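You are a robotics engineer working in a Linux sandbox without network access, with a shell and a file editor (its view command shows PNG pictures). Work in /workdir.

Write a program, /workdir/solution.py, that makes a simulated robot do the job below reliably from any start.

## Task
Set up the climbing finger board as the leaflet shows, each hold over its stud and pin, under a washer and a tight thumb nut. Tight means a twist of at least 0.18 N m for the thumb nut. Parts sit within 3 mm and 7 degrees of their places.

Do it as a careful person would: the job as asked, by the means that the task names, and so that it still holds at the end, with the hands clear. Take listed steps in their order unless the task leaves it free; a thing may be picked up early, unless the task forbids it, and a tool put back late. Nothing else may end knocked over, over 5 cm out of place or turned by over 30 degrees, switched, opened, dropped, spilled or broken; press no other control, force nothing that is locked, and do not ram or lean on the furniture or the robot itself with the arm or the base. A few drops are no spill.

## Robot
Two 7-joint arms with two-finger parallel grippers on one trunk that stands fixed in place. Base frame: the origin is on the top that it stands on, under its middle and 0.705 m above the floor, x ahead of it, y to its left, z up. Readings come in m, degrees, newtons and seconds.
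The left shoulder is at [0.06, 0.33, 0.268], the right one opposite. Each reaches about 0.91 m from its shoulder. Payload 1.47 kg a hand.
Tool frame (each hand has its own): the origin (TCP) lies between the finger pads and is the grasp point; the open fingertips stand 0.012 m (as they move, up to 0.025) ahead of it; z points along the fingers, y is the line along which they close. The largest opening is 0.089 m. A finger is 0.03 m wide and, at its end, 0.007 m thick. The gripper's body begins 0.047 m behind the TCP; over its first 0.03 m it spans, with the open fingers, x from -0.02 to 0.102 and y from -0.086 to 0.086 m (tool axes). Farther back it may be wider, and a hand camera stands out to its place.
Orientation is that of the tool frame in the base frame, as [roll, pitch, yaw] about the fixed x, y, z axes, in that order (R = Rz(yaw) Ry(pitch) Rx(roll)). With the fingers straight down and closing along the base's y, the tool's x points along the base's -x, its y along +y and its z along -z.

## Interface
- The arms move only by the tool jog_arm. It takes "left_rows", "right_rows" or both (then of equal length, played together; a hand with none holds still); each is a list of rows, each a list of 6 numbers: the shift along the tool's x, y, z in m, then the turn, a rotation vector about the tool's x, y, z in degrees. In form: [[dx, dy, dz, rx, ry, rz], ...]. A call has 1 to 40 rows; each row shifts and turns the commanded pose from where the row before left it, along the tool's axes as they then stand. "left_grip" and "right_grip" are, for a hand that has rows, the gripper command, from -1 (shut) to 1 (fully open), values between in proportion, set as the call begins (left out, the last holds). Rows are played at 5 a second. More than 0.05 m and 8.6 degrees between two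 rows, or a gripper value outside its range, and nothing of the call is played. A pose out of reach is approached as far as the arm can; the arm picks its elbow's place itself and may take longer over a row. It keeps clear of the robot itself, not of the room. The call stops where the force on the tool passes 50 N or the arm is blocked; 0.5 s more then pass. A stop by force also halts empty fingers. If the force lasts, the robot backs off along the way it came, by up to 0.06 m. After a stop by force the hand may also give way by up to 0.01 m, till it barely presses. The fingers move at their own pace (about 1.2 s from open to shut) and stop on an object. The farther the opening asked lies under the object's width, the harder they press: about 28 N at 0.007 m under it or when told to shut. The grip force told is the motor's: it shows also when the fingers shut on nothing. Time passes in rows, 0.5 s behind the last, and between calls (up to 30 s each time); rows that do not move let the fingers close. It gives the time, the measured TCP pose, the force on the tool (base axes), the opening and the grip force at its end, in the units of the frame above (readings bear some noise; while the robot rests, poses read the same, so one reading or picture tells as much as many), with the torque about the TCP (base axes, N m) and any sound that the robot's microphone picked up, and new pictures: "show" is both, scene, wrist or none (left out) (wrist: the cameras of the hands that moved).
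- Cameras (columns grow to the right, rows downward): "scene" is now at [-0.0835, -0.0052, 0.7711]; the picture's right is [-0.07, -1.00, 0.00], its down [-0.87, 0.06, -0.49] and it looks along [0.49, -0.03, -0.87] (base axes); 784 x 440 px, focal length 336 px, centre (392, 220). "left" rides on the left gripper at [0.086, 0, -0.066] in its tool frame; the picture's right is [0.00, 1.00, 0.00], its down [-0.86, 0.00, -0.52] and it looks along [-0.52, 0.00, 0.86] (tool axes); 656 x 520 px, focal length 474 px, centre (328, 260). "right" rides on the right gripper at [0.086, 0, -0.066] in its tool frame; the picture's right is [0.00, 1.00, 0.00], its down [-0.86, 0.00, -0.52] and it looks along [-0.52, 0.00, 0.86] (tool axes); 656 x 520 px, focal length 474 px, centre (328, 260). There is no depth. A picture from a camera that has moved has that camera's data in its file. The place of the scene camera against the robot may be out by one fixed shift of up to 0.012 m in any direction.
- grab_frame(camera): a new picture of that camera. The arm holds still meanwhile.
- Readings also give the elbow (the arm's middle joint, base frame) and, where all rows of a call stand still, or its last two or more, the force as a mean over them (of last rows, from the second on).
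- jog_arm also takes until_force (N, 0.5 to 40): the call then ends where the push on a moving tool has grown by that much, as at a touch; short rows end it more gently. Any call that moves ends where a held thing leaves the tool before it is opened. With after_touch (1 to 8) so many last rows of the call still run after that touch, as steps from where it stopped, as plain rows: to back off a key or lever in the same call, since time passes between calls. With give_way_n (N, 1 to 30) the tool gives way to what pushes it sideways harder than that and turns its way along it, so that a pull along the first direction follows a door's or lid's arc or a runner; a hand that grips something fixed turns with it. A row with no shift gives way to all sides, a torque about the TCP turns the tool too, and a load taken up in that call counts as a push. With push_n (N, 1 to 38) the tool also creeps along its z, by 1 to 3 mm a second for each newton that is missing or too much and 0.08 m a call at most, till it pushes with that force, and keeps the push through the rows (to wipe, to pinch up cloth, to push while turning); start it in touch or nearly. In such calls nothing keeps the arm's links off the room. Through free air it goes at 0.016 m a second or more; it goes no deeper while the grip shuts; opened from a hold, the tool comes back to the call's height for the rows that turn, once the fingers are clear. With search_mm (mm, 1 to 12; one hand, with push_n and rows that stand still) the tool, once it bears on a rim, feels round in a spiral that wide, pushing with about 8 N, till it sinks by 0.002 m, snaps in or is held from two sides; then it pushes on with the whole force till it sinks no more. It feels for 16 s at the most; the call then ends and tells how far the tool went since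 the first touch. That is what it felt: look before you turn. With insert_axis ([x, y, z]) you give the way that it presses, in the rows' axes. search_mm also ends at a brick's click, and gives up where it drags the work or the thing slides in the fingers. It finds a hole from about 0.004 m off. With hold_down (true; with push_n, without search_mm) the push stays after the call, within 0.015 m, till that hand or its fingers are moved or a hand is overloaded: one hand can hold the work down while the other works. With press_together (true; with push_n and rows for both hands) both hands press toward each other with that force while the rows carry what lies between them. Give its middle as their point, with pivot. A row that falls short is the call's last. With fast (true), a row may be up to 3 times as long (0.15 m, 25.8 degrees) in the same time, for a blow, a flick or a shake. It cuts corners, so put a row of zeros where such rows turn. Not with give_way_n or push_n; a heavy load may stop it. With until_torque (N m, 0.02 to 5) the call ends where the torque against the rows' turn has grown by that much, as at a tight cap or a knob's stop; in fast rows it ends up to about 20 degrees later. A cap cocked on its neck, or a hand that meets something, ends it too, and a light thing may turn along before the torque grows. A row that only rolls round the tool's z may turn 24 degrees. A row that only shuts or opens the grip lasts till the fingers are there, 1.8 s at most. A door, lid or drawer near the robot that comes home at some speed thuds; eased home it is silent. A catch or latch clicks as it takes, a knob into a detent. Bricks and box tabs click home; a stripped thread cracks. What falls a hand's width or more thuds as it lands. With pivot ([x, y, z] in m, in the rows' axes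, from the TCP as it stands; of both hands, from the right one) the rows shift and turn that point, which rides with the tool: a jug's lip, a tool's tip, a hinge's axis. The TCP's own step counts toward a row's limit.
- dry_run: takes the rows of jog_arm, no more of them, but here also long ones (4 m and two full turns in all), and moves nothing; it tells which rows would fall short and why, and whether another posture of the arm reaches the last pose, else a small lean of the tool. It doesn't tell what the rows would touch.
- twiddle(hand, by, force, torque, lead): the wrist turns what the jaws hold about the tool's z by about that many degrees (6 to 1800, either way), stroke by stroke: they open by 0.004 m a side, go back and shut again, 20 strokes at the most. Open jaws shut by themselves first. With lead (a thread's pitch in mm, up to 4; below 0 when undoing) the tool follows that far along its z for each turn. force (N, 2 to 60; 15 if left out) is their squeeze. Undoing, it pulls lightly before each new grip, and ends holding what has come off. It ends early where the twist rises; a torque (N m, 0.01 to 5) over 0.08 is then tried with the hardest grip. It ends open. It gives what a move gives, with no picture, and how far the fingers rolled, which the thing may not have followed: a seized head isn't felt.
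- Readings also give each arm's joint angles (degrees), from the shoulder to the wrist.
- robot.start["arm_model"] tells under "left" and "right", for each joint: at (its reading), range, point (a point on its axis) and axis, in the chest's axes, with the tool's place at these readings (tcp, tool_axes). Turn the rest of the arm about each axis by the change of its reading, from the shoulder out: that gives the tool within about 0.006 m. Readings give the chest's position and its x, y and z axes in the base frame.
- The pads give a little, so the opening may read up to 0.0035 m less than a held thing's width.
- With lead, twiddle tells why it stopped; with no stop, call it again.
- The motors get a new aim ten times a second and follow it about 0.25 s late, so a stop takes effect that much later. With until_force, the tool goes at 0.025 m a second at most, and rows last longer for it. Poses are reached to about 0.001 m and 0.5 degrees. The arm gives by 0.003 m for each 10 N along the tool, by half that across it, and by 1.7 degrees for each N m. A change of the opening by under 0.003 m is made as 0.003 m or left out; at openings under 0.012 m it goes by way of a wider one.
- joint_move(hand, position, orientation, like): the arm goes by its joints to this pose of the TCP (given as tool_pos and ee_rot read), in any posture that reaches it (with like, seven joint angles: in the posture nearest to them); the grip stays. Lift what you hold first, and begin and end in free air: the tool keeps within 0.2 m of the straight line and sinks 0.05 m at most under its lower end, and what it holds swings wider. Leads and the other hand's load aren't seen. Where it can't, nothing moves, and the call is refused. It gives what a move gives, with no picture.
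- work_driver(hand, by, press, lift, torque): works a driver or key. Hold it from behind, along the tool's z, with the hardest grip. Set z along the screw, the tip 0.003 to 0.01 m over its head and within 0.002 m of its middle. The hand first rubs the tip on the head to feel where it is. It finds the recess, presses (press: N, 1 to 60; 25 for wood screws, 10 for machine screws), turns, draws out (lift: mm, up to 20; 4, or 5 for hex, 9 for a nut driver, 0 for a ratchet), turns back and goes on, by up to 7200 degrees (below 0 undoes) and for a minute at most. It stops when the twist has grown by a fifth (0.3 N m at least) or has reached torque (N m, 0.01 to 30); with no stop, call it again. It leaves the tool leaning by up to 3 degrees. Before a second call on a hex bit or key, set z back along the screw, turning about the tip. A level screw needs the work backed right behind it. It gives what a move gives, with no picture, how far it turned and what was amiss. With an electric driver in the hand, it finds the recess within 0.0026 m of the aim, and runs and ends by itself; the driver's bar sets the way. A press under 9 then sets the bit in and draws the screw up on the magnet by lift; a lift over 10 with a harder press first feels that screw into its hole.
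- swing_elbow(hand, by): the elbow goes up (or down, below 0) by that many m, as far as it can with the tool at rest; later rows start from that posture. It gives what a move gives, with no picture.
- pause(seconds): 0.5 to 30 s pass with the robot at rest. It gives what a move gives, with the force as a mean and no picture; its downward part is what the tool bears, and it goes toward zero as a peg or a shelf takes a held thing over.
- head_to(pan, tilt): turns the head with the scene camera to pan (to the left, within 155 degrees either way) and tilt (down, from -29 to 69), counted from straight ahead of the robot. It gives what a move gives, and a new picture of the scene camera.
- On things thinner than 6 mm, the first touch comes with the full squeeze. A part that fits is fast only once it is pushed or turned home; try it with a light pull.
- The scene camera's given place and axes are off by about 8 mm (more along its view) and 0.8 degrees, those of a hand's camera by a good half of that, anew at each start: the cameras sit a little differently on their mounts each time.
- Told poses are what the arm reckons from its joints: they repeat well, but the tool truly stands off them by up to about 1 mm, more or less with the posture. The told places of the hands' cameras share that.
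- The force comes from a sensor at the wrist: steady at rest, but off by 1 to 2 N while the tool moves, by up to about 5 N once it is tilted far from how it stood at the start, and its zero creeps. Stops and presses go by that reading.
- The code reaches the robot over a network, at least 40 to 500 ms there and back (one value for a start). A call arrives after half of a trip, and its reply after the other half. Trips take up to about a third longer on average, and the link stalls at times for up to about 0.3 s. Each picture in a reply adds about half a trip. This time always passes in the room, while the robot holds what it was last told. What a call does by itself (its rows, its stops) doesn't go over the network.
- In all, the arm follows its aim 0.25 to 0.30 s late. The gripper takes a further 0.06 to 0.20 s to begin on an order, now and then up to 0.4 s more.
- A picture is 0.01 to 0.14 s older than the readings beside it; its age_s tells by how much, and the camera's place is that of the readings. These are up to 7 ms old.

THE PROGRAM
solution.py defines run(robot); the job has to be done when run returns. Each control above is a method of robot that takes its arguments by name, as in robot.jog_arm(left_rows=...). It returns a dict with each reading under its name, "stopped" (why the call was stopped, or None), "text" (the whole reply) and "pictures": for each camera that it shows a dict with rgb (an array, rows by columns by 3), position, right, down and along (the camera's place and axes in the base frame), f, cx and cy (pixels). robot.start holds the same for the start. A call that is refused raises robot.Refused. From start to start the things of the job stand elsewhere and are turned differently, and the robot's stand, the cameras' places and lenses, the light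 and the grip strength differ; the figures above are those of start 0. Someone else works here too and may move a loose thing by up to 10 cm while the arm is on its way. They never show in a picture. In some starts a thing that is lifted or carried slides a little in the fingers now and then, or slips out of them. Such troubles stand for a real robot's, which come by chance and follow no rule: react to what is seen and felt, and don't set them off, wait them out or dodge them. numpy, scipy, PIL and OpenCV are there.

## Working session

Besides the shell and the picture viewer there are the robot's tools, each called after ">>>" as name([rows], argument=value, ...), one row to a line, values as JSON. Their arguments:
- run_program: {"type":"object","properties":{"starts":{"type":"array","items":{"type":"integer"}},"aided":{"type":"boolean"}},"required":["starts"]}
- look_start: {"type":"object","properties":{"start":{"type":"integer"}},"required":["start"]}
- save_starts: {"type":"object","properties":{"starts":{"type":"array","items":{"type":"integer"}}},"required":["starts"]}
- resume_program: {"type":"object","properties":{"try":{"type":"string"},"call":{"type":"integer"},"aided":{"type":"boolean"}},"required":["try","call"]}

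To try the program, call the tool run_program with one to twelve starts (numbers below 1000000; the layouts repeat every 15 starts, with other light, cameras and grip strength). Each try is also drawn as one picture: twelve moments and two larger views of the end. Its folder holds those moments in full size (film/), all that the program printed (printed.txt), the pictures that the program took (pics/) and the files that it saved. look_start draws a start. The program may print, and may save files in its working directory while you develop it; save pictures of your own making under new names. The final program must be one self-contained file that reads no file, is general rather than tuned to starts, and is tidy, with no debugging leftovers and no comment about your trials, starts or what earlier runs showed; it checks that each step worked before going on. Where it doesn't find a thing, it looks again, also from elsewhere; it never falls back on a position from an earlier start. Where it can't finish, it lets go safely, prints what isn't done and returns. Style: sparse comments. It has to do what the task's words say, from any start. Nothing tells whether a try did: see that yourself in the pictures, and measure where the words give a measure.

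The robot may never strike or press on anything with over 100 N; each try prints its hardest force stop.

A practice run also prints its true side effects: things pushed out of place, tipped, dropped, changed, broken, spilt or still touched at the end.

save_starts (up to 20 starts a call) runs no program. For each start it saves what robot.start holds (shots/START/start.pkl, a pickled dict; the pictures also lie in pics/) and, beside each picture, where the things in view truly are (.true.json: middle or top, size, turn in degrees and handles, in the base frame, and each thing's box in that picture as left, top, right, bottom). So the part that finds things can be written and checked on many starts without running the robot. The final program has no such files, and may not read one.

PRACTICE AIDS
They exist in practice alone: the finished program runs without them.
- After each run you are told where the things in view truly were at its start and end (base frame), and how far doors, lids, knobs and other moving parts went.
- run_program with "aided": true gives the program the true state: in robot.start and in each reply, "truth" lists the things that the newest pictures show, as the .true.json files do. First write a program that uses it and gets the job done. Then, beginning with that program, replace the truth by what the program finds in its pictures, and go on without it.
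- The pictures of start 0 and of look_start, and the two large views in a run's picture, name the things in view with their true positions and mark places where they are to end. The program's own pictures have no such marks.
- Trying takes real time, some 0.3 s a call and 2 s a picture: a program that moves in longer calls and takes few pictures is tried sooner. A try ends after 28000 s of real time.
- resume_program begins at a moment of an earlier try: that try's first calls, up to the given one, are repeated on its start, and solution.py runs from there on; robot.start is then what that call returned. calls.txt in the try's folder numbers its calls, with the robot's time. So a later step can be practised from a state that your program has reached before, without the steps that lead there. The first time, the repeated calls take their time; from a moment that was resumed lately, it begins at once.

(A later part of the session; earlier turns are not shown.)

```bash
cd /workdir && cat src/f_room.py src/g_arm.py
```

```text
# ---------------------------------------------------------------- obstacles

LEAFLET_SIDE = np.array([[-0.003, 0.0], [0.149, 0.265], [0.193, 0.0]])    # foot, top edge and heel
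LEAFLET_HALF_WIDTH = 0.213
MAST = [((0, 0, 0), (0, 0, .07), .05), ((-.05, 0, .115), (.05, 0, .115), .035),
        ((0, 0, .11), (-.16, 0, .74), .03), ((-.16, 0, .78), (-.08, 0, .78), .11)]
ARM_FOOT = [post([(67, 0), (67, 14)], 0, 0), post([(49, 0), (49, 200)], 0, 0)]
CLUTTER_HEIGHT = 0.23
PARTS_HEIGHT = 0.085
COMPASS = turn(2, np.arange(0, 360, 22.5))[:, :2, 0]


def to_segment(points, a, b):
    t = np.clip((points - a) @ (b - a) / ((b - a) @ (b - a)), 0, 1)
    return np.linalg.norm(points - a - t[..., None] * (b - a), axis=-1)


class Solid:
    """A prism around a shape."""

    def __init__(self, shape, T):
        self.back = inv(T)
        self.walls = (shape.points[:, :2] @ COMPASS.T).max(0)
        self.low, self.high = shape.points[:, 2].min(), shape.height
        points = apply(T, shape.points)
        self.box = points.min(0) - 0.005, points.max(0) + 0.005

    def beside(self, points):
        return (apply(self.back, points)[..., :2] @ COMPASS.T - self.walls).max(-1)

    def gap(self, points):
        z, side = points @ self.back[2, :3] + self.back[2, 3], self.beside(points)
        cap = np.maximum(z - self.high, self.low - z)
        return np.hypot(np.maximum(side, 0), np.maximum(cap, 0)) + np.minimum(np.maximum(side, cap), 0)


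class Part:
    def __init__(self, shape, T):
        self.shape = shape
        self.placed = self.doubted = self.moved = self.tightened = False
        self.failures = []    # tool poses of the grasps that came to nothing
        self.sought = None    # the pose around which it was last looked for in vain
        self.move(T)

    def move(self, T):
        self.pose, self.solid, self.middle = T, Solid(self.shape, T), apply(T, self.shape.middle)


class Room:
    """What is known of the bench. Until the leaflet is found, nothing under its height counts as free."""

    def __init__(self):
        self.board = self.leaflet = None
        self.trays, self.slabs, self.posts, self.feet, self.parts = [], [], [], [], []

    def set_board(self, T):
        for part in self.parts:
            if part.placed:
                part.move(T @ inv(self.board) @ part.pose)
        self.board, panels = T, [(BOARD, T)] + self.trays
        self.slabs = [Solid(*panel) for panel in panels]
        self.posts = [Solid(post, place) for shape, place in panels for post in shape.posts]

    def add_tray(self, shape, T):
        self.trays.append((shape, T))
        self.set_board(self.board)

    def on_board(self, point):
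        return self.slabs[0].beside(point) < 0

    def leaflet_gap(self, points):
        if self.leaflet is None:
            return np.ones(points.shape[:-1])
        p = apply(inv(self.leaflet), points)
        foot, top, heel = LEAFLET_SIDE
        side = np.minimum(to_segment(p[..., 1:], foot, top), to_segment(p[..., 1:], top, heel))
        side = np.where(p[..., 2] < np.interp(p[..., 1], *LEAFLET_SIDE.T), 0, side)
        return np.hypot(side, np.maximum(np.abs(p[..., 0]) - LEAFLET_HALF_WIDTH, 0))

    def clearance(self, points):
        """Distance to the camera mast and the leaflet's stand."""
        mast = np.min([to_segment(points, np.array(a), np.array(b)) - r for a, b, r in MAST], 0)
        return np.minimum(mast, self.leaflet_gap(points))

    def headroom(self, points):
        """Distance to the unknown things that may stand away from the board, the mat and the tray."""
        if self.leaflet is None:
            return points[..., 2] - LEAFLET_SIDE[1, 1]
        gap = points[..., 2] - CLUTTER_HEIGHT
        low = gap < 0.08
        inside = 0.14 - np.min([slab.beside(points[low]) for slab in self.slabs], 0)
        gap[low] = np.hypot(np.maximum(inside, 0), np.maximum(gap[low], 0))
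        return gap

    def gap(self, points, solids, horizon):
        """Distance to the nearest of the solids, up to the horizon."""
        flat = points.reshape(-1, 3)
        gap, low, high = np.full(len(flat), horizon), flat.min(0) - horizon, flat.max(0) + horizon
        for solid in solids:
            if (solid.box[0] < high).all() and (solid.box[1] > low).all():
                near = ((flat > solid.box[0] - horizon) & (flat < solid.box[1] + horizon)).all(1)
                gap[near] = np.minimum(gap[near], solid.gap(flat[near]))
        return gap.reshape(points.shape[:-1])

    def things(self, but=None):
        return self.posts + self.feet + [part.solid for part in self.parts if part is not but]

    def settled(self, shape, T):
        """T moved onto the surface that the part all but rests on."""
        points = apply(T, shape.points)
        gaps = [min(points[:, 2].min(), self.gap(points, self.slabs, 0.02).min())]
        if T[2, 2] > 0.999:
            gaps += [(post.back @ T)[2, 3] - post.high for post in self.posts if post.beside(T[:3, 3]) < -4 * MM]
        gap = min(gaps, key=abs)
        return shifted(T, -UP * gap) if -6 * MM < gap < 3.5 * MM else T

    def bears(self, part):
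        """Whether a part could be lying there: on something, and not inside anything."""
        points = apply(part.pose, np.vstack([part.shape.points, (part.shape.points + part.shape.middle) / 2]))
        others = [p.solid for p in self.parts if not p.doubted]
        under = min(points[:, 2].min(), self.gap(points, self.slabs + self.posts + others, 0.02).min())
        sunk = min(points[:, 2].min(), self.gap(points, self.slabs, 0.02).min())
        return under < 5 * MM and sunk > -3 * MM and self.clearance(part.middle) > 4 * MM

    def hand_gaps(self, T, openings, but):
        """How far the hand stays from the surfaces under it and from the things around it."""
        points = apply(T, np.vstack([finger_points(round(w, 3)) for w in openings] + [BODY_POINTS]))
        low = points[points[:, 2] < 0.1]
        tall = self.clearance(points[::17]).min() - 2 * MM
        if tall < 0.02:
            tall = self.clearance(points[::2]).min() - 2 * MM
        if not len(low):
            return 0.02, tall
        return (min(low[:, 2].min(), self.gap(low, self.slabs, 0.01).min()),
                min(tall, self.gap(low, self.things(but), 0.01).min()))


class Assembly:
    """The board with the rungs and holds on it, to be fitted as one shape; all parts hide what is behind them."""
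    middle = BOARD.middle
    corners = BOARD.points[BOARD.points[:, 2] > 0][[0, 1, 3, 2, 0]]

    def __init__(self, room):
        self.room = room
        self.pieces = [(BOARD, np.eye(4), None)] + [(part.shape, inv(room.board) @ part.pose, part)
                                                    for part in room.parts if part.placed and not part.shape.round]

    def border(self, eye, spacing):
        for a, b in zip(self.corners, self.corners[1:]):
            P = beads(a, b, 3 * spacing)[1:-1]
            yield P, unit(np.cross(eye - P, b - a)), "any"

    def edges(self, eye, spacing):
        steps, found = np.arange(0.002, 0.11, 0.004), []
        for shape, T, part in self.pieces:
            others = [other.solid for other in self.room.parts if other is not part]
            groups = shape.edges(apply(inv(T), eye), spacing) + ([] if part else list(self.border(eye, spacing)))
            for P, N, inside in groups:
                if len(P):
                    P = apply(T, P)
                    rays = apply(self.room.board, P[:, None] + unit(eye - P)[:, None] * steps[:, None])
                    shown = (self.room.gap(rays, others, 2 * MM) > np.minimum(0.15 * steps - MM, 1.5 * MM)).all(1)
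                    found.append((P[shown], N[shown] @ T[:3, :3].T, inside))
        return found


def lattice(corners, spacing):
    """Points on the faces of a six-sided body, whose eight corners are given as by block."""
    c = corners.reshape(2, 2, 2, 3)
    counts = [int(np.linalg.norm(np.diff(c, axis=k), axis=-1).max() / spacing) + 2 for k in range(3)]
    a, b, d = (np.linspace((1, 0), (0, 1), n) for n in counts)
    shell = np.ones(counts, bool)
    shell[1:-1, 1:-1, 1:-1] = False
    return np.einsum("ai,bj,dk,ijkn->abdn", a, b, d, c)[shell]


@lru_cache(None)
def finger_points(opening):
    return np.vstack([lattice(piece, 0.0045 if k % 4 < 2 else 0.009) for k, piece in enumerate(finger_bodies(opening))])


BODY_POINTS = np.vstack([lattice(piece, 0.011) for piece in (
    np.vstack([block((-22, 26), (-53, 53), (-45,)), block((-40, 38), (-50, 50), (-150,))]),
    block((-59, -30), (-17, 17), (-123, -79)),
    np.vstack([block((20, 35), (-6, 6), (-125,)), block((72, 92), (-6, 6), (-88,))]),
    block((-17, 17), (-16, 16), (-17, 17)) @ turn(1, CAMERA_TILT) + (0.092, 0, -0.078))])


# ---------------------------------------------------------------- moving an arm

STILL = [0.0] * 6
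MARGIN = 3 * MM
SELF_MARGIN = 10 * MM
FINE_WRIST = np.arange(-171.0, 172, 0.75)


def grip_for(opening):
    return float(np.clip(2 * opening / FULL_OPENING - 1, -1, 1))


class Arm:
    def __init__(self, robot, hand, room):
        self.robot, self.hand, self.room = robot, hand, room
        self.kin = Kinematics(hand, robot.start)
        room.feet += [Solid(piece, flat_pose(*self.kin.shoulder[:2], 0)) for piece in ARM_FOOT]
        self.other = None
        self.mount, self.calibrated = MOUNT, False
        self.load, self.grip = None, None    # the part in the fingers and its pose in the tool's frame
        self.asked = FULL_OPENING
        self.refused = []    # postures to which no way was found
        self.chance = np.random.default_rng(0)
        self.read(robot.start)

    def read(self, reply):
        get = lambda name: np.array(reply[f"{self.hand}_{name}"], float)
        self.tcp = pose(Rotation.from_euler("xyz", get("ee_rot"), degrees=True).as_matrix(), get("tool_pos"))
        self.q, self.force, self.torque = get("joint angles"), get("wrist_force"), get("ft_torque")
        self.opening = float(get("grip_width"))
        self.text, self.stopped = reply["text"], reply["stopped"]

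    def call(self, control, **arguments):
        try:
            reply = getattr(self.robot, control)(**arguments)
        except self.robot.Refused as refusal:
            raise Refusal(f"{control} was refused: {refusal}")
        self.read(reply)
        if self.load and self.opening < self.asked + 1.5 * MM:
            part, self.load = self.load, None
            part.move(shifted(self.tcp @ self.grip, -UP * max((self.tcp @ self.grip)[2, 3] - BOARD_TOP, 0)))
            part.doubted = True
            raise Trouble(f"the {part.shape.name} slipped out of the fingers")
        return reply

    def look(self):
        return View(self.robot.grab_frame(camera=self.hand)["pictures"][self.hand], self)

    def rows(self, start, end, step):
        spin = rotvec(start[:3, :3].T @ end[:3, :3])
        n = int(max(distance(start, end) / step, np.degrees(np.linalg.norm(spin)) / 8)) + 1
        shift = (end[:3, 3] - start[:3, 3]) / n
        axes = start[:3, :3] @ Rotation.from_rotvec(np.outer(np.arange(n) / n, spin)).as_matrix()
        return [np.r_[R.T @ shift, np.degrees(spin) / n].tolist() for R in axes]

    def hemmed_in(self):
        """Whether the arm reaches over the leaflet with its first joint near the limit, where its elbow sinks."""
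        upper = self.kin.link <= 3
        gaps = self.room.leaflet_gap(self.kin.balls(self.q[None])[0, upper]) - self.kin.radius[upper]
        return self.q[0] > self.kin.limits[0, 1] - 15 and gaps.min() < 0.06

    def jog(self, *poses, **options):
        """Straight moves through the poses. Returns whether they ran to their end."""
        if not poses or not self.hemmed_in():
            return self.play(poses, **options)
        for T in poses:
            for left in range(int(distance(self.tcp, T) / 0.014) + 1, 0, -1):
                if self.q[0] < self.kin.limits[0, 1] - 0.7:
                    self.call("swing_elbow", hand=self.hand, by=0.03)
                way = np.r_[T[:3, 3] - self.tcp[:3, 3], rotvec(T[:3, :3] @ self.tcp[:3, :3].T)]
                if not self.play([nudged(self.tcp, way / left)], **options):
                    return False
                note('hemmed', self.q, 'gap %.1f' % (self.gaps(self.q[None], True)[0] * 1e3), 'z %.1f' % (self.tcp[2, 3] * 1e3))  #D
        return True

    def play(self, poses, step=0.03, opening=None, rest=0, **options):
        rows, last = [], self.tcp
        for T in poses:
            rows += self.rows(last, T, step)
            last = T
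        rows += [STILL] * rest
        if opening is not None:
            self.asked, options[f"{self.hand}_grip"] = opening, grip_for(opening)
        for k in range(0, len(rows), 40):
            self.call("jog_arm", **{f"{self.hand}_rows": rows[k:k + 40]}, **options)
            if self.stopped:
                break
        return not self.stopped and distance(self.tcp, last) < 6 * MM and turn_between(self.tcp, last) < 3

    def must_jog(self, *poses, **options):
        if not self.jog(*poses, **options):
            raise Trouble(f"the {self.hand} arm fell short: {self.stopped}")

    def set_opening(self, opening):
        self.jog(opening=opening, rest=1)

    def fence(self):
        """Keeps the first joint out of the range in which the shoulder's housing would graze the leaflet."""
        kin, angles = self.kin, np.arange(*self.kin.limits[0])
        balls = kin.balls(np.outer(angles, np.eye(7)[0]))[:, kin.link <= 1]
        grazing = angles[(self.room.clearance(balls) - kin.radius[kin.link <= 1]).min(1) < 0.013]
        kin.limits[0] = (grazing[grazing < self.q[0]].max(initial=kin.limits[0, 0]),
                         grazing[grazing > self.q[0]].min(initial=kin.limits[0, 1]))

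    def gaps(self, Q, low=False):
        """The least clearance of each posture. The arm stays above all parts, unless it is to work low."""
        kin, room = self.kin, self.room
        B, r, link = kin.balls(Q), kin.radius, kin.link
        far, hand = link >= 3, link == 7
        if low:
            arm = far & ~hand
            near = np.minimum(B[:, arm, 2], room.gap(B[:, arm], room.slabs + room.things(self.load), 0.09))
            gap = np.minimum((near - r[arm]).min(1), (room.clearance(B[:, ~hand]) - r[~hand]).min(1))
        else:
            arm, lowest = far, (B[:, far, 2] - r[far]).min(1)
            if self.load:
                p, R = kin.frames(Q)
                lowest = np.minimum(lowest, p[:, 7, 2] + (R[:, 7, 2] @ apply(self.grip, self.load.shape.points).T).min(1))
            gap = np.minimum(0.012 + 3 * (lowest - PARTS_HEIGHT), (room.clearance(B) - r).min(1))
        gap = np.minimum(gap, (room.headroom(B[:, arm]) - r[arm]).min(1) + 0.02)
        outer = link >= 4
        gap = np.minimum(gap, B[:, outer, 0].min(1) + 0.2)
        column = to_segment(B[:, outer], kin.shoulder * [1, 1, 0], kin.shoulder) - 0.055
        gap = np.minimum(gap, (column - r[outer]).min(1) - SELF_MARGIN)
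        for near, away in ((link <= 2, link >= 5), (link == 3, hand)):
            apart = np.linalg.norm(B[:, near, None][:, ::2] - B[:, None, away][:, :, ::2], axis=-1)
            gap = np.minimum(gap, (apart - r[near, None][::2] - r[away][::2]).min((1, 2)) - SELF_MARGIN)
        theirs = cKDTree(self.other.kin.balls(self.other.q[None])[0])
        apart = theirs.query(B[:, link >= 2], distance_upper_bound=0.25)[0]
        return np.minimum(gap, (apart - r[link >= 2] - 0.07).min(1))

    def strain(self, Q, gap):
        """How much a posture is to be avoided."""
        bend = Q[..., 5]
        wrist = np.maximum(25 - bend, 0) + 40 * (bend < 0) + np.maximum(bend - 130, 0)
        return (np.maximum(0.022 - gap, 0) * 150 + np.maximum(0.036 - gap, 0) * 20 + wrist * 0.02
                + np.maximum(25 - self.kin.slack(Q), 0) * 0.05 + np.maximum(np.abs(Q[..., 1]) - 70, 0) * 0.02)

    def trace(self, Q, goals, low=True, steps=4):
        """Where straight moves through the goals lead from each of the postures, and the worst strain on the way."""
        cost = np.zeros(len(Q))
        for goal in goals:
            path = self.kin.follow(Q, goal, steps)
            gap = self.gaps(path.reshape(-1, 7), low).reshape(path.shape[:2])
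            reached = np.linalg.norm(self.kin.frames(path[:, -1])[0][:, 7] - goal[:3, 3], axis=1) < MM
            ok = reached & (gap.min(1) >= MARGIN) & (self.kin.slack(path).min(1) > 1)
            strain = self.strain(path, gap).max(1) + np.abs(np.diff(path, axis=1)).max((1, 2)) * 0.01
            cost = np.maximum(cost, np.where(ok, strain, np.inf))
            Q = path[:, -1]
        return Q, cost

    def barred(self, Q):
        return np.any([np.abs(Q - q).max(1) < 14 for q in self.refused], 0)

    def rated(self, Q, low=False):
        gap = self.gaps(Q, low)
        return np.where((gap < MARGIN) | (self.kin.slack(Q) < 1) | self.barred(Q), np.inf, self.strain(Q, gap))

    def best_posture(self, T, then=()):
        """The easiest posture at T from which the straight moves `then` stay clear, and its cost."""
        way = lambda Q: np.linalg.norm(Q - self.q, axis=1) * 0.004
        Q = self.kin.postures(T)
        if 0 < len(Q) < 120:
            Q = self.kin.postures(T, FINE_WRIST)
        if not len(Q):
            return None, np.inf
        cost = self.rated(Q)
        keep = np.argsort(cost + way(Q))[:24]
        Q, cost = Q[keep], cost[keep]
        if then and cost[0] < np.inf:
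            cost = np.maximum(cost, self.trace(Q, then)[1])
            ends = self.kin.postures(then[-1], FINE_WRIST) if cost.min() > 2.5 else []
            if len(ends):
                ends = ends[np.argsort(self.rated(ends, True))[:12]]
                starts, back = self.trace(ends, [*then[-2::-1], T], steps=8)
                back = np.max([back, self.rated(starts), self.rated(ends, True)], 0)
                Q, cost = np.vstack([Q, starts]), np.r_[cost, back]
        k = (cost + way(Q)).argmin()
        return Q[k], (cost + way(Q))[k]

    def route(self, goal):
        """Joint-space waypoints to the goal, with as much room around the arm as can be had."""
        ends = self.gaps(np.array([self.q, goal]))

        def free(a, b):
            Q = np.linspace(a, b, int(np.abs(b - a).max() / 3) + 2)
            need = np.full(len(Q), leeway)
            for end, gap in zip((self.q, goal), ends):
                need = np.minimum(need, gap - MM + np.abs(Q - end).max(1) * leeway / 50)
            return np.all(self.gaps(Q) >= need) and not np.any(self.barred(Q) & (np.abs(Q - self.q).max(1) > 28))

        def lifted(q, by):
            return self.kin.follow(q[None], shifted(self.kin.tool(q), UP * by), 3)[0, -1]

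        ways = ([[goal]] + [[lifted((self.q + goal) / 2, by), goal] for by in (0.03, 0.07)]
                + [[lifted(self.q, by), lifted(goal, by), goal] for by in (0.04, 0.09, 0.15)])
        for leeway in (0.02, 0.011, 0.005):
            for way in ways:
                if self.kin.slack(np.array(way)).min() > 0.9 and all(map(free, [self.q] + way, way)):
                    return way
            way = self.explore(goal, free)
            if way:
                return way
        self.refused.append(goal)
        raise Refusal(f"no free way for the {self.hand} arm")

    def explore(self, goal, free):
        """A way found by growing trees of postures from both ends, or None."""
        trees = [([self.q], [-1]), ([goal], [-1])]
        low, high = self.kin.limits.T + [[15], [-15]]

        def grow(tree, target, reach):
            k = np.linalg.norm(np.array(tree[0]) - target, axis=1).argmin()
            step = target - tree[0][k]
            new = tree[0][k] + step * min(1, reach / (np.abs(step).max() + 1e-9))
            if not free(tree[0][k], new):
                return None
            tree[0].append(new)
            tree[1].append(k)
            return new

        def branch(tree):
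            k, nodes = len(tree[0]) - 1, []
            while k >= 0:
                nodes.append(tree[0][k])
                k = tree[1][k]
            return nodes

        for n in range(600):
            middle = self.q + (goal - self.q) * self.chance.random()
            middle[1] *= self.chance.random()
            sample = np.clip(middle + self.chance.normal(size=7) * (10 + n / 8), low, high)
            new = grow(trees[n % 2], sample, self.chance.choice((15, 50)))
            if new is not None and grow(trees[1 - n % 2], new, 400) is not None:
                nodes = branch(trees[0])[::-1] + branch(trees[1])[1:]
                way, k = [], 0
                while k < len(nodes) - 1:
                    k = next(j for j in range(len(nodes) - 1, k, -1) if j == k + 1 or free(nodes[k], nodes[j]))
                    way.append(nodes[k])
                return way
        return None

    def legs(self, a, b):
        """Splits a joint move so that the tool stays near the straight line in each piece."""
        p = self.kin.frames(np.linspace(a, b, 15))[0][:, 7]
        astray = to_segment(p, p[0], p[-1] + 1e-9).max() > 0.1 or p[:, 2].min() < min(p[0, 2], p[-1, 2]) - 0.03
        if astray or np.abs(b - a).max() > 150:
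            return self.legs(a, (a + b) / 2) + self.legs((a + b) / 2, b)
        return [b]

    def joint_leg(self, a, b, splits=2):
        T = self.kin.tool(b)
        angles = Rotation.from_matrix(T[:3, :3]).as_euler("xyz", degrees=True)
        try:
            self.call("joint_move", hand=self.hand, position=T[:3, 3].tolist(), orientation=angles.tolist(),
                      like=b.tolist())
        except Refusal:
            note('refused leg', splits, self.q, b, show(T), 'gap %.1f' % (self.gaps(b[None])[0] * 1e3))  #D
            if not splits:
                self.refused.append(b)
                raise
            self.joint_leg(a, (a + b) / 2, splits - 1)
            return self.joint_leg((a + b) / 2, b, splits - 1)
        if self.stopped or np.abs(self.q - b).max() > 30:
            raise Trouble(f"the {self.hand} arm left its way: {self.stopped}")

    def travel(self, goal):
        last = self.q
        for waypoint in self.route(goal):
            for q in self.legs(last, waypoint):
                self.joint_leg(last, q)
                last = q

    def go(self, T, then=()):
        """Goes to T above the parts, straight if that leaves the arm well placed for the moves `then`."""
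        q, cost = self.best_posture(T, then)
        path = self.kin.follow(self.q[None], T, 16)[0]
        gap = self.gaps(path)
        smooth = np.abs(np.diff(path, axis=0)).max() < 14 and self.kin.slack(path).min() > 20
        if smooth and gap.min() > min(gap[0], gap[-1], 0.02) - MM and gap[-1] >= MARGIN:
            strain = max(self.strain(path[-1], gap[-1]), self.trace(path[-1:], then)[1][0])
            if strain < cost + 0.2 and distance(self.kin.tool(path[-1]), T) < MM:
                return self.must_jog(T, step=0.025 if self.load else 0.045)
        for _ in range(3):
            if not np.isfinite(cost):
                break
            try:
                return self.travel(q)
            except Refusal:
                q, cost = self.best_posture(T, then)
        raise Trouble(f"no posture of the {self.hand} arm reaches {np.round(T[:3, 3], 3)}")

    def raised(self, T, load=None, grip=None):
        """T lifted until the hand, and a part in it, are above all other parts."""
        hand = self.kin.link == 7
        lowest = (apply(T, self.kin.centre[hand])[:, 2] - self.kin.radius[hand]).min()
        if load:
            lowest = min(lowest, apply(T @ grip, load.shape.points)[:, 2].min())
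        return shifted(T, UP * max(PARTS_HEIGHT + 0.008 - lowest, 0))

    def rise(self):
        T = self.raised(self.tcp, self.load, self.grip)
        if distance(T, self.tcp) > MM:
            self.must_jog(T, step=0.02)

    def viewpoint(self, target, reach, bearing, slant, roll):
        """Tool pose from which the camera, `slant` off the plumb line toward the bearing, looks at the target."""
        sight = swing(UP, turn(2, bearing) @ turn(1, slant) @ UP) @ hand_down(roll)
        camera = pose(sight @ turn(2, 90) @ turn(0, -7), target - reach * sight[:, 2])
        return camera @ inv(self.mount)

    def observe(self, target, reach, stations, rolls=range(0, 360, 30)):
        """A picture of the target from the easiest of the stations (bearing, slant), or None."""
        options = [self.viewpoint(target, reach, *station, roll) for station in stations for roll in rolls]
        options.sort(key=lambda T: turn_between(T, self.tcp) + 300 * distance(T, self.tcp))
        best, least, found = None, np.inf, 0
        for T in options:
            cost = self.best_posture(T)[1]
            found += np.isfinite(cost)
            if cost < least:
                best, least = T, cost
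            if least < 0.5 or found >= 6 and least < 2.5:
                break
        if best is None:
            return None
        self.go(best)
        return self.look()

    def park(self):
        """Out of the other arm's way, high over the side of the bench."""
        side = np.sign(self.kin.shoulder[1])
        place = self.kin.shoulder + (0.36, 0.18 * side, 0.1)
        if np.linalg.norm(self.tcp[:3, 3] - place) > 0.02:
            self.rise()
            yaw = heading(self.tcp[:, 0])
            self.go(min((pose(hand_down(yaw + more), place) for more in (0, 60, -60, 120, -120, 180)),
                        key=lambda T: self.best_posture(T)[1]))
```

```bash
cd /workdir && cat src/h_survey.py src/i_plan.py
```

```text
# ---------------------------------------------------------------- getting to know the bench

STOCK = {**{shape: 1 for shape in [*RUNGS.values(), *HOLDS.values()]}, WASHER: 4, NUT: 4, PEG: 3}
PLAN_MIDDLE, PLAN_SCALE = (0.134, 0.0443), 0.314    # the panel "from above" on the leaflet's face
LEAFLET_FACE = pose(turn(0, 59.8), (0, 0, 0.0055))
PEG_SEAT = 6 * MM
NUT_START = 7.5 * MM    # a nut rests this far over its seat until it is turned


def around(slant, first=0, count=8):
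    return [(first + 360 * k / count, slant) for k in range(count)]


def paper_share(views, leaflet):
    """How white the worse of the two side margins of a leaflet in that place would be."""
    shares = []
    for side in (-1, 1):
        margin = apply(leaflet @ LEAFLET_FACE, [(side * x, y, 0) for x in (0.19, 0.2) for y in np.arange(0.01, 0.25, 0.01)])
        seen = [view.sample(view.likeness("white"), view.project(margin))[view.shows(view.project(margin))]
                for view in views]
        shares.append(np.concatenate(seen + [np.zeros(8)]).mean())
    return min(shares)


def read_plan(view, leaflet):
    """The steps as (shape, pose on the board) that the leaflet's last panel shows, or None."""
    face = leaflet @ LEAFLET_FACE @ flat_pose(*PLAN_MIDDLE, 0)
    shifts = np.array([(x, y, 0) for x in range(-6, 7) for y in range(-6, 7)]) * MM

    def sampled(image, points):
        drawn = np.array(points) * MM * PLAN_SCALE
        return view.sample(image, view.project(apply(face, drawn + shifts[:, None]))).mean(1)

    rings = [circle(18, 12, (x, y, 0)) for x, y, _ in STUDS]
    coloured = np.max([view.likeness(colour) for colour in HOLDS], 0)
    pegs = np.array([sampled(view.likeness("purple"), circle(6, 4, (x, y, 0))) for x, y in PEG_HOLES])
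    k = (sum(sampled(coloured, ring) for ring in rings) + np.sort(pegs, 0)[-3:].sum(0)).argmax()
    pegs, paper = pegs[:, k], sampled(view.smooth, [(x, y, 0) for x in (-185, 185) for y in (-50, 50)])[k]
    tints = np.float32([[sampled(view.smooth, ring)[k] / paper for ring in rings]])
    off_hue = np.abs(wrapped(cv2.cvtColor(tints, cv2.COLOR_RGB2HSV)[0, :, :1] - [COLOURS[c][0] for c in HOLDS]))
    colours = [list(HOLDS)[i] for i in off_hue.argmin(1)]
    if len(set(colours)) < 4 or off_hue.min(1).max() > 30 or np.sort(pegs)[-3] < np.sort(pegs)[-4] + 0.2:
        return None
    light = [sampled(view.smooth.mean(2), [(x, y, 0) for x in (-12, 0, 12)])[k] for y in DOWEL_ROWS]
    on_board = lambda x, y, z, yaw=0: flat_pose(x * MM, y * MM, z, yaw)
    washer_level = BOARD_TOP + HOLDS["red"].height
    return ([(shape, on_board(0, DOWEL_ROWS[i], BOARD_TOP)) for shape, i in zip(RUNGS.values(), np.argsort(light))]
            + [(HOLDS[colour], on_board(x, y, BOARD_TOP, yaw)) for colour, (x, y, yaw) in zip(colours, STUDS)]
            + [(WASHER, on_board(x, y, washer_level)) for x, y, _ in STUDS]
            + [(NUT, on_board(x, y, washer_level + WASHER.height)) for x, y, _ in STUDS]
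            + [(PEG, on_board(*PEG_HOLES[i], PEG_SEAT)) for i in sorted(np.argsort(pegs)[-3:])])


class Bench:
    """Finds the board, the leaflet and the parts, and keeps track of them."""

    def __init__(self, robot):
        self.room = Room()
        self.arms = [Arm(robot, hand, self.room) for hand in ("right", "left")]
        self.arms[0].other, self.arms[1].other = self.arms[::-1]
        self.steps = None
        self.board_doubted = False

    def nearest_arm(self, point):
        return min(self.arms, key=lambda arm: np.linalg.norm(arm.kin.shoulder[:2] - point[:2]))

    def seek_board(self):
        for arm in self.arms:
            side = np.sign(arm.kin.shoulder[1])
            for x, y in ((0.42, 0.03), (0.42, 0.25), (0.62, 0.1), (0.25, 0.1), (0.45, -0.18), (0.62, 0.35)):
                view = arm.observe(np.array([x, y * side, 0]), 0.5, [(0, 0), (90 * side, 15), (180, 15)])
                board = find_board(view) if view else None
                if board is not None:
                    return arm, flat_pose(*board[:2, 3], 0, heading(board[:, 0]))
            arm.park()
        raise Trouble("the finger board was not found")

    def seek_leaflet(self, arm, board):
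        """Looks across the board to each of its sides; returns the pictures and the leaflet's pose."""
        for side in (90, 0, 180, -90):
            way, views = heading(board[:, 0]) + side, []
            target = board[:3, 3] + turn(2, way) @ (0.2, 0, 0.1)
            for slant, aside in ((35, 0), (25, -35), (25, 35)):
                views += filter(None, [arm.observe(target, 0.5, [(way + 180 + aside, slant)])])
                fits = find_panels(LEAFLET, views, 6) if len(views) > 1 else []
                fits = [f for f in fits if apply(inv(f.pose), views[0].eye)[1] < 0 and paper_share(views, f.pose) > 0.5]
                found = max(fits, key=lambda f: f.score * f.seen, default=None)
                if found and found.score > 0.5:
                    return views, found.pose
        raise Trouble("the leaflet was not found")

    def calibrate(self, arm):
        """Finds the camera's true mount, and with it the board's place, from pictures of the peg holes."""
        board = self.room.board
        target, yaw = apply(board, (0, -0.04, BOARD_TOP)), heading(board[:, 0])
        views = []
        for reach, bearing, slant, roll in ((0.26, 0, 0, -90), (0.22, -90, 35, -90), (0.22, 0, 35, 0), (0.24, 90, 20, 90),
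                                            (0.22, 180, 35, 180), (0.24, -90, 20, 135), (0.24, 45, 25, -135),
                                            (0.24, 135, 25, -45), (0.3, 0, 0, 45)):
            stations = [(yaw + bearing + more, slant) for more in (0, 20, -20)]
            views += filter(None, [arm.observe(target, reach, stations, [yaw + roll + more for more in (0, 20, -20)])])
            if len(views) >= 6:
                arm.mount = MOUNT
                starts = [T for T in map(find_board, views[:3]) if T is not None]
                start = flat_pose(*np.mean(starts, 0)[:2, 3], 0, heading(starts[0][:, 0])) if starts else board
                found = fit(BOARD, start, views, (8, 8, 0.35, 0.03, 0.03, 2), reaches=(22, 16, 10, 6, 4, 2.5, 2, 2),
                            calibrate=True)
                if found.holes > 0.8:
                    arm.calibrated = True
                    return self.room.set_board(found.pose)
        raise Trouble(f"the {arm.hand} camera could not be calibrated")

    def read_leaflet(self, arm):
        leaflet = self.room.leaflet
        target = apply(leaflet @ LEAFLET_FACE, (*PLAN_MIDDLE, 0))
        facing = heading(-leaflet[:, 1])
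        for reach, aside, slant in ((0.26, 0, 45), (0.22, -25, 40), (0.3, 25, 40), (0.2, 0, 35)):
            view = arm.observe(target, reach, [(facing + aside + more, slant) for more in (0, -15, 15)])
            self.steps = view and read_plan(view, fit(LEAFLET, leaflet, [view], (3, 3, 1, 0.3, 0.3, 0.5)).pose)
            if self.steps:
                return
        raise Trouble("the leaflet could not be read")

    def survey(self):
        for arm in self.arms:
            arm.must_jog(shifted(arm.tcp, UP * max(0.36 - arm.tcp[2, 3], 0)), opening=FULL_OPENING)
        self.arms[1].park()
        first, board = self.seek_board()
        self.room.set_board(board)
        views, self.room.leaflet = self.seek_leaflet(first, board)
        for arm in (first, first.other):
            arm.other.park()
            self.calibrate(arm)
            if arm is first:
                self.room.leaflet = fit(LEAFLET, self.room.leaflet, views, (8, 8, 0.3, 0.01, 0.01, 2)).pose
                self.read_leaflet(arm)
                for each in self.arms:
                    each.fence()
            self.survey_side(arm)
        for shape, count in STOCK.items():
            self.hunt(shape, count, 6)

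    def survey_side(self, arm):
        """Looks over the bench at the end of the board that is nearer to this arm."""
        board = self.room.board
        side = np.sign((arm.kin.shoulder - arm.other.kin.shoulder) @ board[:3, 0])
        yaw, views = heading(board[:, 0]), []
        for x, y, bearing in ((0.17, -0.1, -90), (0.17, 0.1, -45), (0.36, 0.1, 90), (0.36, -0.13, 180),
                              (0.24, -0.15, 135), (0.32, -0.02, 0)):
            target = apply(board, (side * x, y, 0))
            stations = [(yaw + 90 - side * (90 - bearing) + more, 15) for more in (0, 40, -40)]
            view = arm.observe(target, 0.38, stations) or arm.observe(target, 0.38, around(30))
            views += filter(None, [view])
        for found in find_panels(MAT, views)[:1]:
            tray = max((fit(TRAY, found.pose @ flat_pose(0, 0, 0, turned), views, (3, 3, 0.1, 0.02, 0.02, 1),
                            reaches=(3, 2)) for turned in (0, 180)), key=lambda f: f.holes)
            if found.score > 0.4:
                self.room.add_tray(*((TRAY, tray.pose) if tray.holes > 0.4 else (MAT, found.pose)))
        self.refresh(views)

    def follow_board(self, views, reaches=(16, 10, 6, 4, 2.5, 2), start=None):
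        """Updates the place of the board, which lies loose and creeps as it is worked on."""
        start = self.room.board if start is None else start
        start = flat_pose(*start[:2, 3], 0, heading(start[:, 0]))
        found = fit(Assembly(self.room), start, views, (4, 4, 0.7, 0.05, 0.05, 1.5), reaches=reaches)
        note('board', show(found.pose), 'sc %.2f seen %.2f' % (found.score, found.seen))  #D
        self.board_doubted = found.score < 0.45
        if not self.board_doubted:
            self.room.set_board(found.pose)

    def survey_board(self):
        """Pictures of the whole board, whose place is updated from them."""
        middle = apply(self.room.board, UP * BOARD_TOP)
        arm = self.nearest_arm(middle)
        self.take_turn(arm)
        views = self.views_of(arm, middle, 0.34)
        for start in [self.room.board] + [T for T in map(find_board, views) if T is not None]:
            self.follow_board(views, (30, 20, 12, 8, 5, 3, 2), start)
            if not self.board_doubted:
                return views
        raise Lost("the finger board is no longer where it was")

    def refresh(self, views):
        """Updates the parts from new pictures. One that is not where it was stays on the list until it turns up."""
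        for shape in STOCK:
            parts = [part for part in self.room.parts if part.shape is shape and part is not views[0].arm.load]
            for part in parts:
                showing = [view for view in views if view.sees(part.middle, 25)]
                if showing and not part.placed:
                    found = refit(shape, part.pose, showing, (3, 3, 2, 4, 4, 6), (8, 5, 3, 2))
                    part.doubted = not found.convincing
                    if found.convincing and len(showing) > 1:
                        part.move(self.room.settled(shape, found.pose))
            sure = [part for part in parts if not part.doubted]
            if len(sure) < STOCK[shape]:
                for found in find_parts(shape, views, [part.pose for part in sure]):
                    new = Part(shape, self.room.settled(shape, found.pose))
                    if not self.room.bears(new):
                        continue
                    doubted = sorted((np.linalg.norm(p.middle - new.middle), k) for k, p in enumerate(self.room.parts)
                                     if p.shape is shape and p.doubted)
                    crowded = sum(p.shape is shape for p in self.room.parts) >= STOCK[shape]
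                    if doubted and (crowded or doubted[0][0] < 0.11):
                        self.room.parts[doubted[0][1]].move(new.pose)
                        self.room.parts[doubted[0][1]].doubted = False
                    elif not crowded:
                        self.room.parts.append(new)

    def views_of(self, arm, point, reach):
        """Pictures of one place from three sides."""
        first = heading(arm.kin.shoulder - point)
        views = [arm.observe(point, reach, [(first + bearing + more, slant) for more in (0, 30, -30)])
                 for bearing, slant in ((0, 8), (-70, 25), (70, 25))]
        return list(filter(None, views))

    def look_around(self, point, reach=0.3):
        arm = self.nearest_arm(point)
        self.take_turn(arm)
        views = self.views_of(arm, point, reach)
        if len(views) > 1:
            if self.room.on_board(point):
                self.follow_board(views)
            self.refresh(views)
        note('look_around', point, len(views), [(p.shape.name, p.middle * 1e3) for p in self.room.parts if p.doubted], len(self.room.parts))  #D

    def find_doubted(self):
        """Looks again for each part that was moved, let go or missed since the last time."""
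        if self.board_doubted:
            self.survey_board()
        for part in self.room.parts:
            for reach in (0.27, 0.42):
                if part.doubted and part.sought is not part.pose:
                    self.look_around(part.middle, reach)
            part.sought = part.pose if part.doubted else None

    def loose(self, shape):
        return [part for part in self.room.parts if part.shape is shape and not part.placed and not part.doubted]

    def hunt(self, shape, wanted=1, looks=None):
        """Looks for missing parts where they were last seen, and then all over the bench."""
        board = self.room.board
        lost = [part.middle * (1, 1, 0) for part in self.room.parts if part.shape is shape and part.doubted]
        home = apply(board, (-0.3 if shape in [*HOLDS.values(), *RUNGS.values()] else 0.3, 0, 0))
        places = [apply(board, (x, y, 0)) for x in np.arange(-0.48, 0.5, 0.16) for y in (-0.17, 0.03, 0.2)]
        places = [p for p in places if self.room.clearance(p) > 0.03]
        places.sort(key=lambda p: min(np.linalg.norm(p - q) for q in lost + [home]))
        for point in (lost + places)[:looks]:
            if len(self.loose(shape)) < wanted:
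                self.look_around(point)

    def take_turn(self, arm):
        arm.other.park()
        arm.rise()
        if not arm.load and arm.opening < FULL_OPENING - 4 * MM:
            arm.set_opening(FULL_OPENING)


# ---------------------------------------------------------------- choosing a grasp

MOST_SLANT = 69    # of the tool against the plumb line


@dataclass(eq=False)
class Pinch:
    """A line through a part, in its own frame, along which the fingers can close."""
    centre: np.ndarray
    axes: np.ndarray    # of the tool, before it leans
    width: float
    depths: tuple    # how far past the line the fingertips may reach, in mm, best first
    cost: float = 0.0

    def tool(self, lean, aside, depth):
        return pose(self.axes @ turn(1, lean), self.centre) @ pose(p=(-aside * MM, 0, depth * MM - tip_reach(self.width)))


@lru_cache(None)
def pinches(shape):
    middle = shape.middle
    if shape is WASHER:
        return [Pinch(middle, hand_down(yaw), 22 * MM, (4.5, 3, 1.4)) for yaw in range(0, 360, 30)]
    if shape is NUT:
        return ([Pinch(UP * 10 * MM, hand_down(yaw), 28.4 * MM, (6.5, 4.5, 3)) for yaw in range(15, 360, 30)]
                + [Pinch(middle, turn(0, side), shape.height, (7, 3), 1) for side in (90, -90)])
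    if shape is PEG:
        return [Pinch(UP * z * MM, hand_down(yaw), 25 * MM, (10, 7, 4.5), cost)
                for yaw in range(0, 360, 30) for z, cost in ((56, 0), (63, 0.4), (46, 0.4))]
    if shape in RUNGS.values():
        depth = middle[2] / MM
        return [pinch for yaw in (0, 180) for x in (0, -12, 12, -24, 24, -36, 36) for pinch in (
            Pinch(middle + (x * MM, 0, 0), hand_down(yaw), 24 * MM, (depth - 3, depth / 2 - 1), abs(x) * 0.03),
            *(Pinch(middle + (x * MM, side * 9 * MM, 0), turn(0, -90 * side) @ hand_down(yaw), shape.height, (4,),
                    1 + abs(x) * 0.03) for side in (-1, 1)))]
    ring, found = shape.points[np.isclose(shape.points[:, 2], 8 * MM)], []
    for yaw in range(0, 360, 10):
        R = hand_down(yaw)
        a, b = (np.average(ring, 0, np.exp(side * ring @ R[:, 1] / (0.3 * MM))) for side in (1, -1))
        width, skew = np.ptp(ring @ R[:, 1]), angle_between(a - b, R[:, 1])
        if skew < 9 and width < 83 * MM:
            cost = 0.08 * skew + 0.03 * (width / MM - 50) + 0.5 * max(width / MM - 74, 0)
            found.append(Pinch((a + b) / 2 - UP * MM, R, width, (4.8, 3.2), cost))
    return found


def approach(T):
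    """The way by which the fingers leave a part without rubbing it."""
    return unit(UP - T[:3, 1] * T[2, 1])


@dataclass(eq=False)
class Plan:
    arm: Arm
    part: Part
    tool: np.ndarray    # in the part's frame
    width: float
    opening: float    # for the way down to the part
    goal: np.ndarray    # of the part
    release: float    # opening at the goal
    cost: float
    mounts: bool = False


def fingertips(T, width):
    return apply(T, block((-15, 15), (-width / 2 / MM - 6, width / 2 / MM + 6), (tip_reach(width) / MM,)))


def rounded(T, step):
    return np.round(np.r_[T[:3, :3].ravel() * 20, T[:3, 3] / step] + 0.13).astype(int).tobytes()


class Planner:
    """Looks for the easiest way for one arm to take a part from where it lies to one of several goals."""

    def __init__(self, room, arm, part):
        self.room, self.arm, self.part = room, arm, part
        self.tightness, self.strains, self.in_range = {}, {}, {}

    def room_for(self, T, width, plays):
        """The cost of the tightness around the hand at T, and the opening to come or go with."""
        key = rounded(T, 0.3 * MM), width, plays
        if key in self.tightness:
            return self.tightness[key]
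        tips, best = fingertips(T, width), (np.inf, None)
        clear = min(tips[:, 2].min(), self.room.gap(tips, self.room.slabs, 0.01).min()) > 0.4 * MM
        for k, play in enumerate(plays if clear else ()):
            opening = min(width + play * MM, FULL_OPENING)
            surface, things = self.room.hand_gaps(T, (width, opening), self.part)
            for by in (0.012, 0.025, 0.045) if min(surface, things) > 0.4 * MM else ():
                things = min(things, self.room.hand_gaps(shifted(T, approach(T) * by), (opening,), self.part)[1])
            cost = 0.3 * k + 0.4 * max(2 - surface / MM, 0) + 0.15 * max(4 - things / MM, 0)
            if surface > 0.4 * MM and things > 0.8 * MM and cost < best[0]:
                best = cost, opening
            if best[0] < 0.3 * (k + 1):
                break
        self.tightness[key] = best
        return best

    def strain(self, T, grip=None):
        """The cost of the arm's posture for coming straight down to T."""
        key = rounded(T, 0.03)
        if key not in self.strains:
            above = self.arm.raised(T, None if grip is None else self.part, grip)
            self.strains[key] = self.arm.best_posture(above, [T])[1]
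        return self.strains[key]

    def reachable(self, T):
        key = rounded(T, 0.015)
        if key not in self.in_range:
            self.in_range[key] = (angle_between(T[:3, 2], -UP) < MOST_SLANT
                                  and len(self.arm.kin.postures(shifted(T, UP * 0.04))) > 0)
        return self.in_range[key]

    def arrival(self, tool, width, goals):
        """The best of the goals, each given as (cost, pose), with its whole cost and the opening to leave with."""
        options = []
        for cost, goal in goals:
            T = goal @ tool
            if len(options) < 5 and self.reachable(T):
                tight, opening = self.room_for(T, width, (10, 6))
                if tight < np.inf and self.strain(T, inv(tool)) < np.inf:
                    options.append((cost + tight + self.strain(T, inv(tool)), goal, opening))
                    if options[-1][0] < cost + 0.8:
                        break
        return min(options, key=lambda option: option[0], default=(np.inf, None, None))

    def search(self, goals_for, mounts=False, limit=np.inf):
        """goals_for(tool, width, start) lists the goals for a grasp of the part that lies at start."""
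        shape, T = self.part.shape, self.part.pose
        if shape in (WASHER, PEG) and T[2, 2] < 0.99:
            T = T @ pose(turn(2, heading(T[2, :3])))
        candidates = []
        for start in [T, T @ shape.half_turn(0)][:1 + shape.reversible]:
            for pinch in pinches(shape):
                for lean in [*range(-180, 180, 10), 67]:
                    R = start[:3, :3] @ pinch.axes @ turn(1, lean)
                    slant, off_axis = angle_between(R[:, 2], -UP), angle_between(R[:, 2], -start[:3, 2])
                    if slant < MOST_SLANT and not (mounts and off_axis > MOST_SLANT) and abs(R[2, 1]) < 0.5:
                        failed = sum(turn_between(R, failure) < 25 for failure in self.part.failures)
                        cost = pinch.cost + 0.02 * (off_axis + slant) + 3 * abs(R[2, 1]) + 1.5 * failed
                        candidates.append((cost + 0.001 * turn_between(R, self.arm.tcp), start, pinch, lean))
        best, found = None, 0
        for cost, start, pinch, lean in sorted(candidates, key=lambda c: c[0]):
            if cost + 0.6 + 0.15 * found > limit:
                break
            if not self.reachable(start @ pinch.tool(lean, 0, pinch.depths[0])):
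                continue
            shifts = sorted((0.05 * abs(aside) + 0.2 * (pinch.depths[0] - depth), aside, depth)
                            for aside in (0, -5, 5, -10, 10) for depth in pinch.depths)
            tried = 0
            for extra, aside, depth in shifts:
                tool = pinch.tool(lean, aside, depth)
                if cost + extra + 0.6 > limit or tried > 2:
                    break
                tight, opening = self.room_for(start @ tool, pinch.width, (14, 9, 5))
                if cost + extra + tight + 0.6 >= limit:
                    continue
                total = cost + extra + tight + self.strain(start @ tool)
                if total + 0.3 >= limit:
                    break
                tried += 1
                more, goal, release = self.arrival(tool, pinch.width, goals_for(tool, pinch.width, start))
                found += more < np.inf
                if total + more < limit:
                    limit, back = total + more, inv(self.part.pose) @ start
                    best = Plan(self.arm, self.part, back @ tool, pinch.width, opening, goal @ inv(back), release,
                                limit, mounts)
        return best

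    def direct(self, target, limit=np.inf):
        """A plan that ends with the part at its place on the board; a washer is let go a little above it."""
        shape = self.part.shape
        target = shifted(self.room.board @ target, UP * NUT_START * (shape is NUT))

        def goals(tool, width, start):
            if not shape.round:
                return [(0, target @ flat_pose(0, 0, 0, yaw)) for yaw in (0, 180)[:1 + shape.reversible]]
            now, then = heading((start @ tool)[:, 1]), heading((target @ tool)[:, 1])
            drop = max(3.5 * MM - fingertips(tool, width)[:, 2].min(), 2 * MM) if shape is WASHER else 0
            return [(max(drop - 6 * MM, 0) * 300, target @ flat_pose(0, 0, drop, yaw - then))
                    for yaw in sorted(range(0, 360, 30), key=lambda yaw: abs(wrapped(yaw - now))) if drop < 10 * MM]

        return self.search(goals, True, limit)

    def spots(self, away_from, count=5):
        """Free places near the middle of the bench; on the board itself only for want of better."""
        room, shape = self.room, self.part.shape
        size = shape.size if shape is PEG else np.linalg.norm((shape.points - shape.middle)[:, :2], axis=1).max()
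        holes = apply(room.board, np.c_[PEG_HOLES, np.zeros(6)] * MM)[:, :2]
        steps, places = np.arange(-0.16, 0.161, 0.01), []
        for slab in room.slabs:
            grid = apply(inv(slab.back), [(x, y, slab.high) for x in steps for y in steps])
            places.append(grid[slab.beside(grid) < -size - 0.012])
        places = np.vstack(places)
        free = np.minimum(room.gap(places + UP * 5 * MM, room.things(self.part), 0.09), room.clearance(places) - 0.04)
        free = np.minimum(free, cKDTree(holes).query(places[:, :2])[0] - 0.005) - size
        cost = np.linalg.norm(places - room.board[:3, 3], axis=1) + 12 * np.maximum(0.04 - free, 0)
        cost[places[:, 2] > BOARD_TOP / 2] += np.inf if shape is PEG or away_from is not None else 0.3
        cost[free < 0.006] = np.inf
        if away_from is not None:
            cost[np.linalg.norm(places - away_from, axis=1) < 0.13] = np.inf
        spots = []
        while len(spots) < count and cost.min() < np.inf:
            spots.append(places[cost.argmin()])
            cost[np.linalg.norm(places - spots[-1], axis=1) < 0.08] = np.inf
        return spots

    def resting_goals(self, tilts, away_from=None):
        """A lister of goals on free spots, with the part's axis at one of the tilts, given as (cost, degrees)."""
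        shape, spots = self.part.shape, self.spots(away_from)

        def goals(tool, width, start):
            axis, found = start[:3, 2], []
            toward = axis if axis[2] > -0.9 else -(start @ tool)[:3, 2] + 0.05 * (start @ tool)[:3, 0]
            for cost, tilt in tilts:
                R = swing(axis, turn(2, heading(toward)) @ turn(1, tilt) @ UP) @ start[:3, :3]
                own, tips = (-((p - shape.middle) @ R[2]).min() for p in (shape.points, fingertips(tool, width)))
                drop = max(tips + MM - own, 0.5 * MM)
                if angle_between(R @ tool[:3, 2], -UP) < MOST_SLANT and drop < 8 * MM:
                    found += [(cost + 0.2 * k + 400 * drop,
                               pose(turn(2, yaw) @ R, spot + UP * (own + drop)) @ pose(p=-shape.middle))
                              for k, spot in enumerate(spots) for yaw in (0, 45, -45, 90, -90, 135, -135, 180)]
            return found

        return goals

    def aside(self, tilts, away_from=None, limit=np.inf):
        """A plan that sets the part down on a free spot, for a better grasp or to be out of the way."""
        return self.search(self.resting_goals(tilts, away_from), False, limit)

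    def unload(self):
        """A plan that sets down the part that the arm holds."""
        arm, tool = self.arm, inv(self.arm.grip)
        for tilts in (righting_tilts(self.part.shape), [(0, 90)]):
            goals = self.resting_goals(tilts)(tool, arm.opening, arm.tcp @ arm.grip)
            cost, goal, release = self.arrival(tool, arm.opening, goals)
            if goal is not None:
                return Plan(arm, self.part, tool, arm.opening, release, goal, release, cost)
        return None


def righting_tilts(shape):
    """Tilts from which a part that is let go comes to stand upright, each with its cost."""
    return [(0, 0)] if shape is PEG else [(0, 0), (1, 15), (2, 25)] + [(3, 35), (4, 45)] * (shape is not NUT)
```

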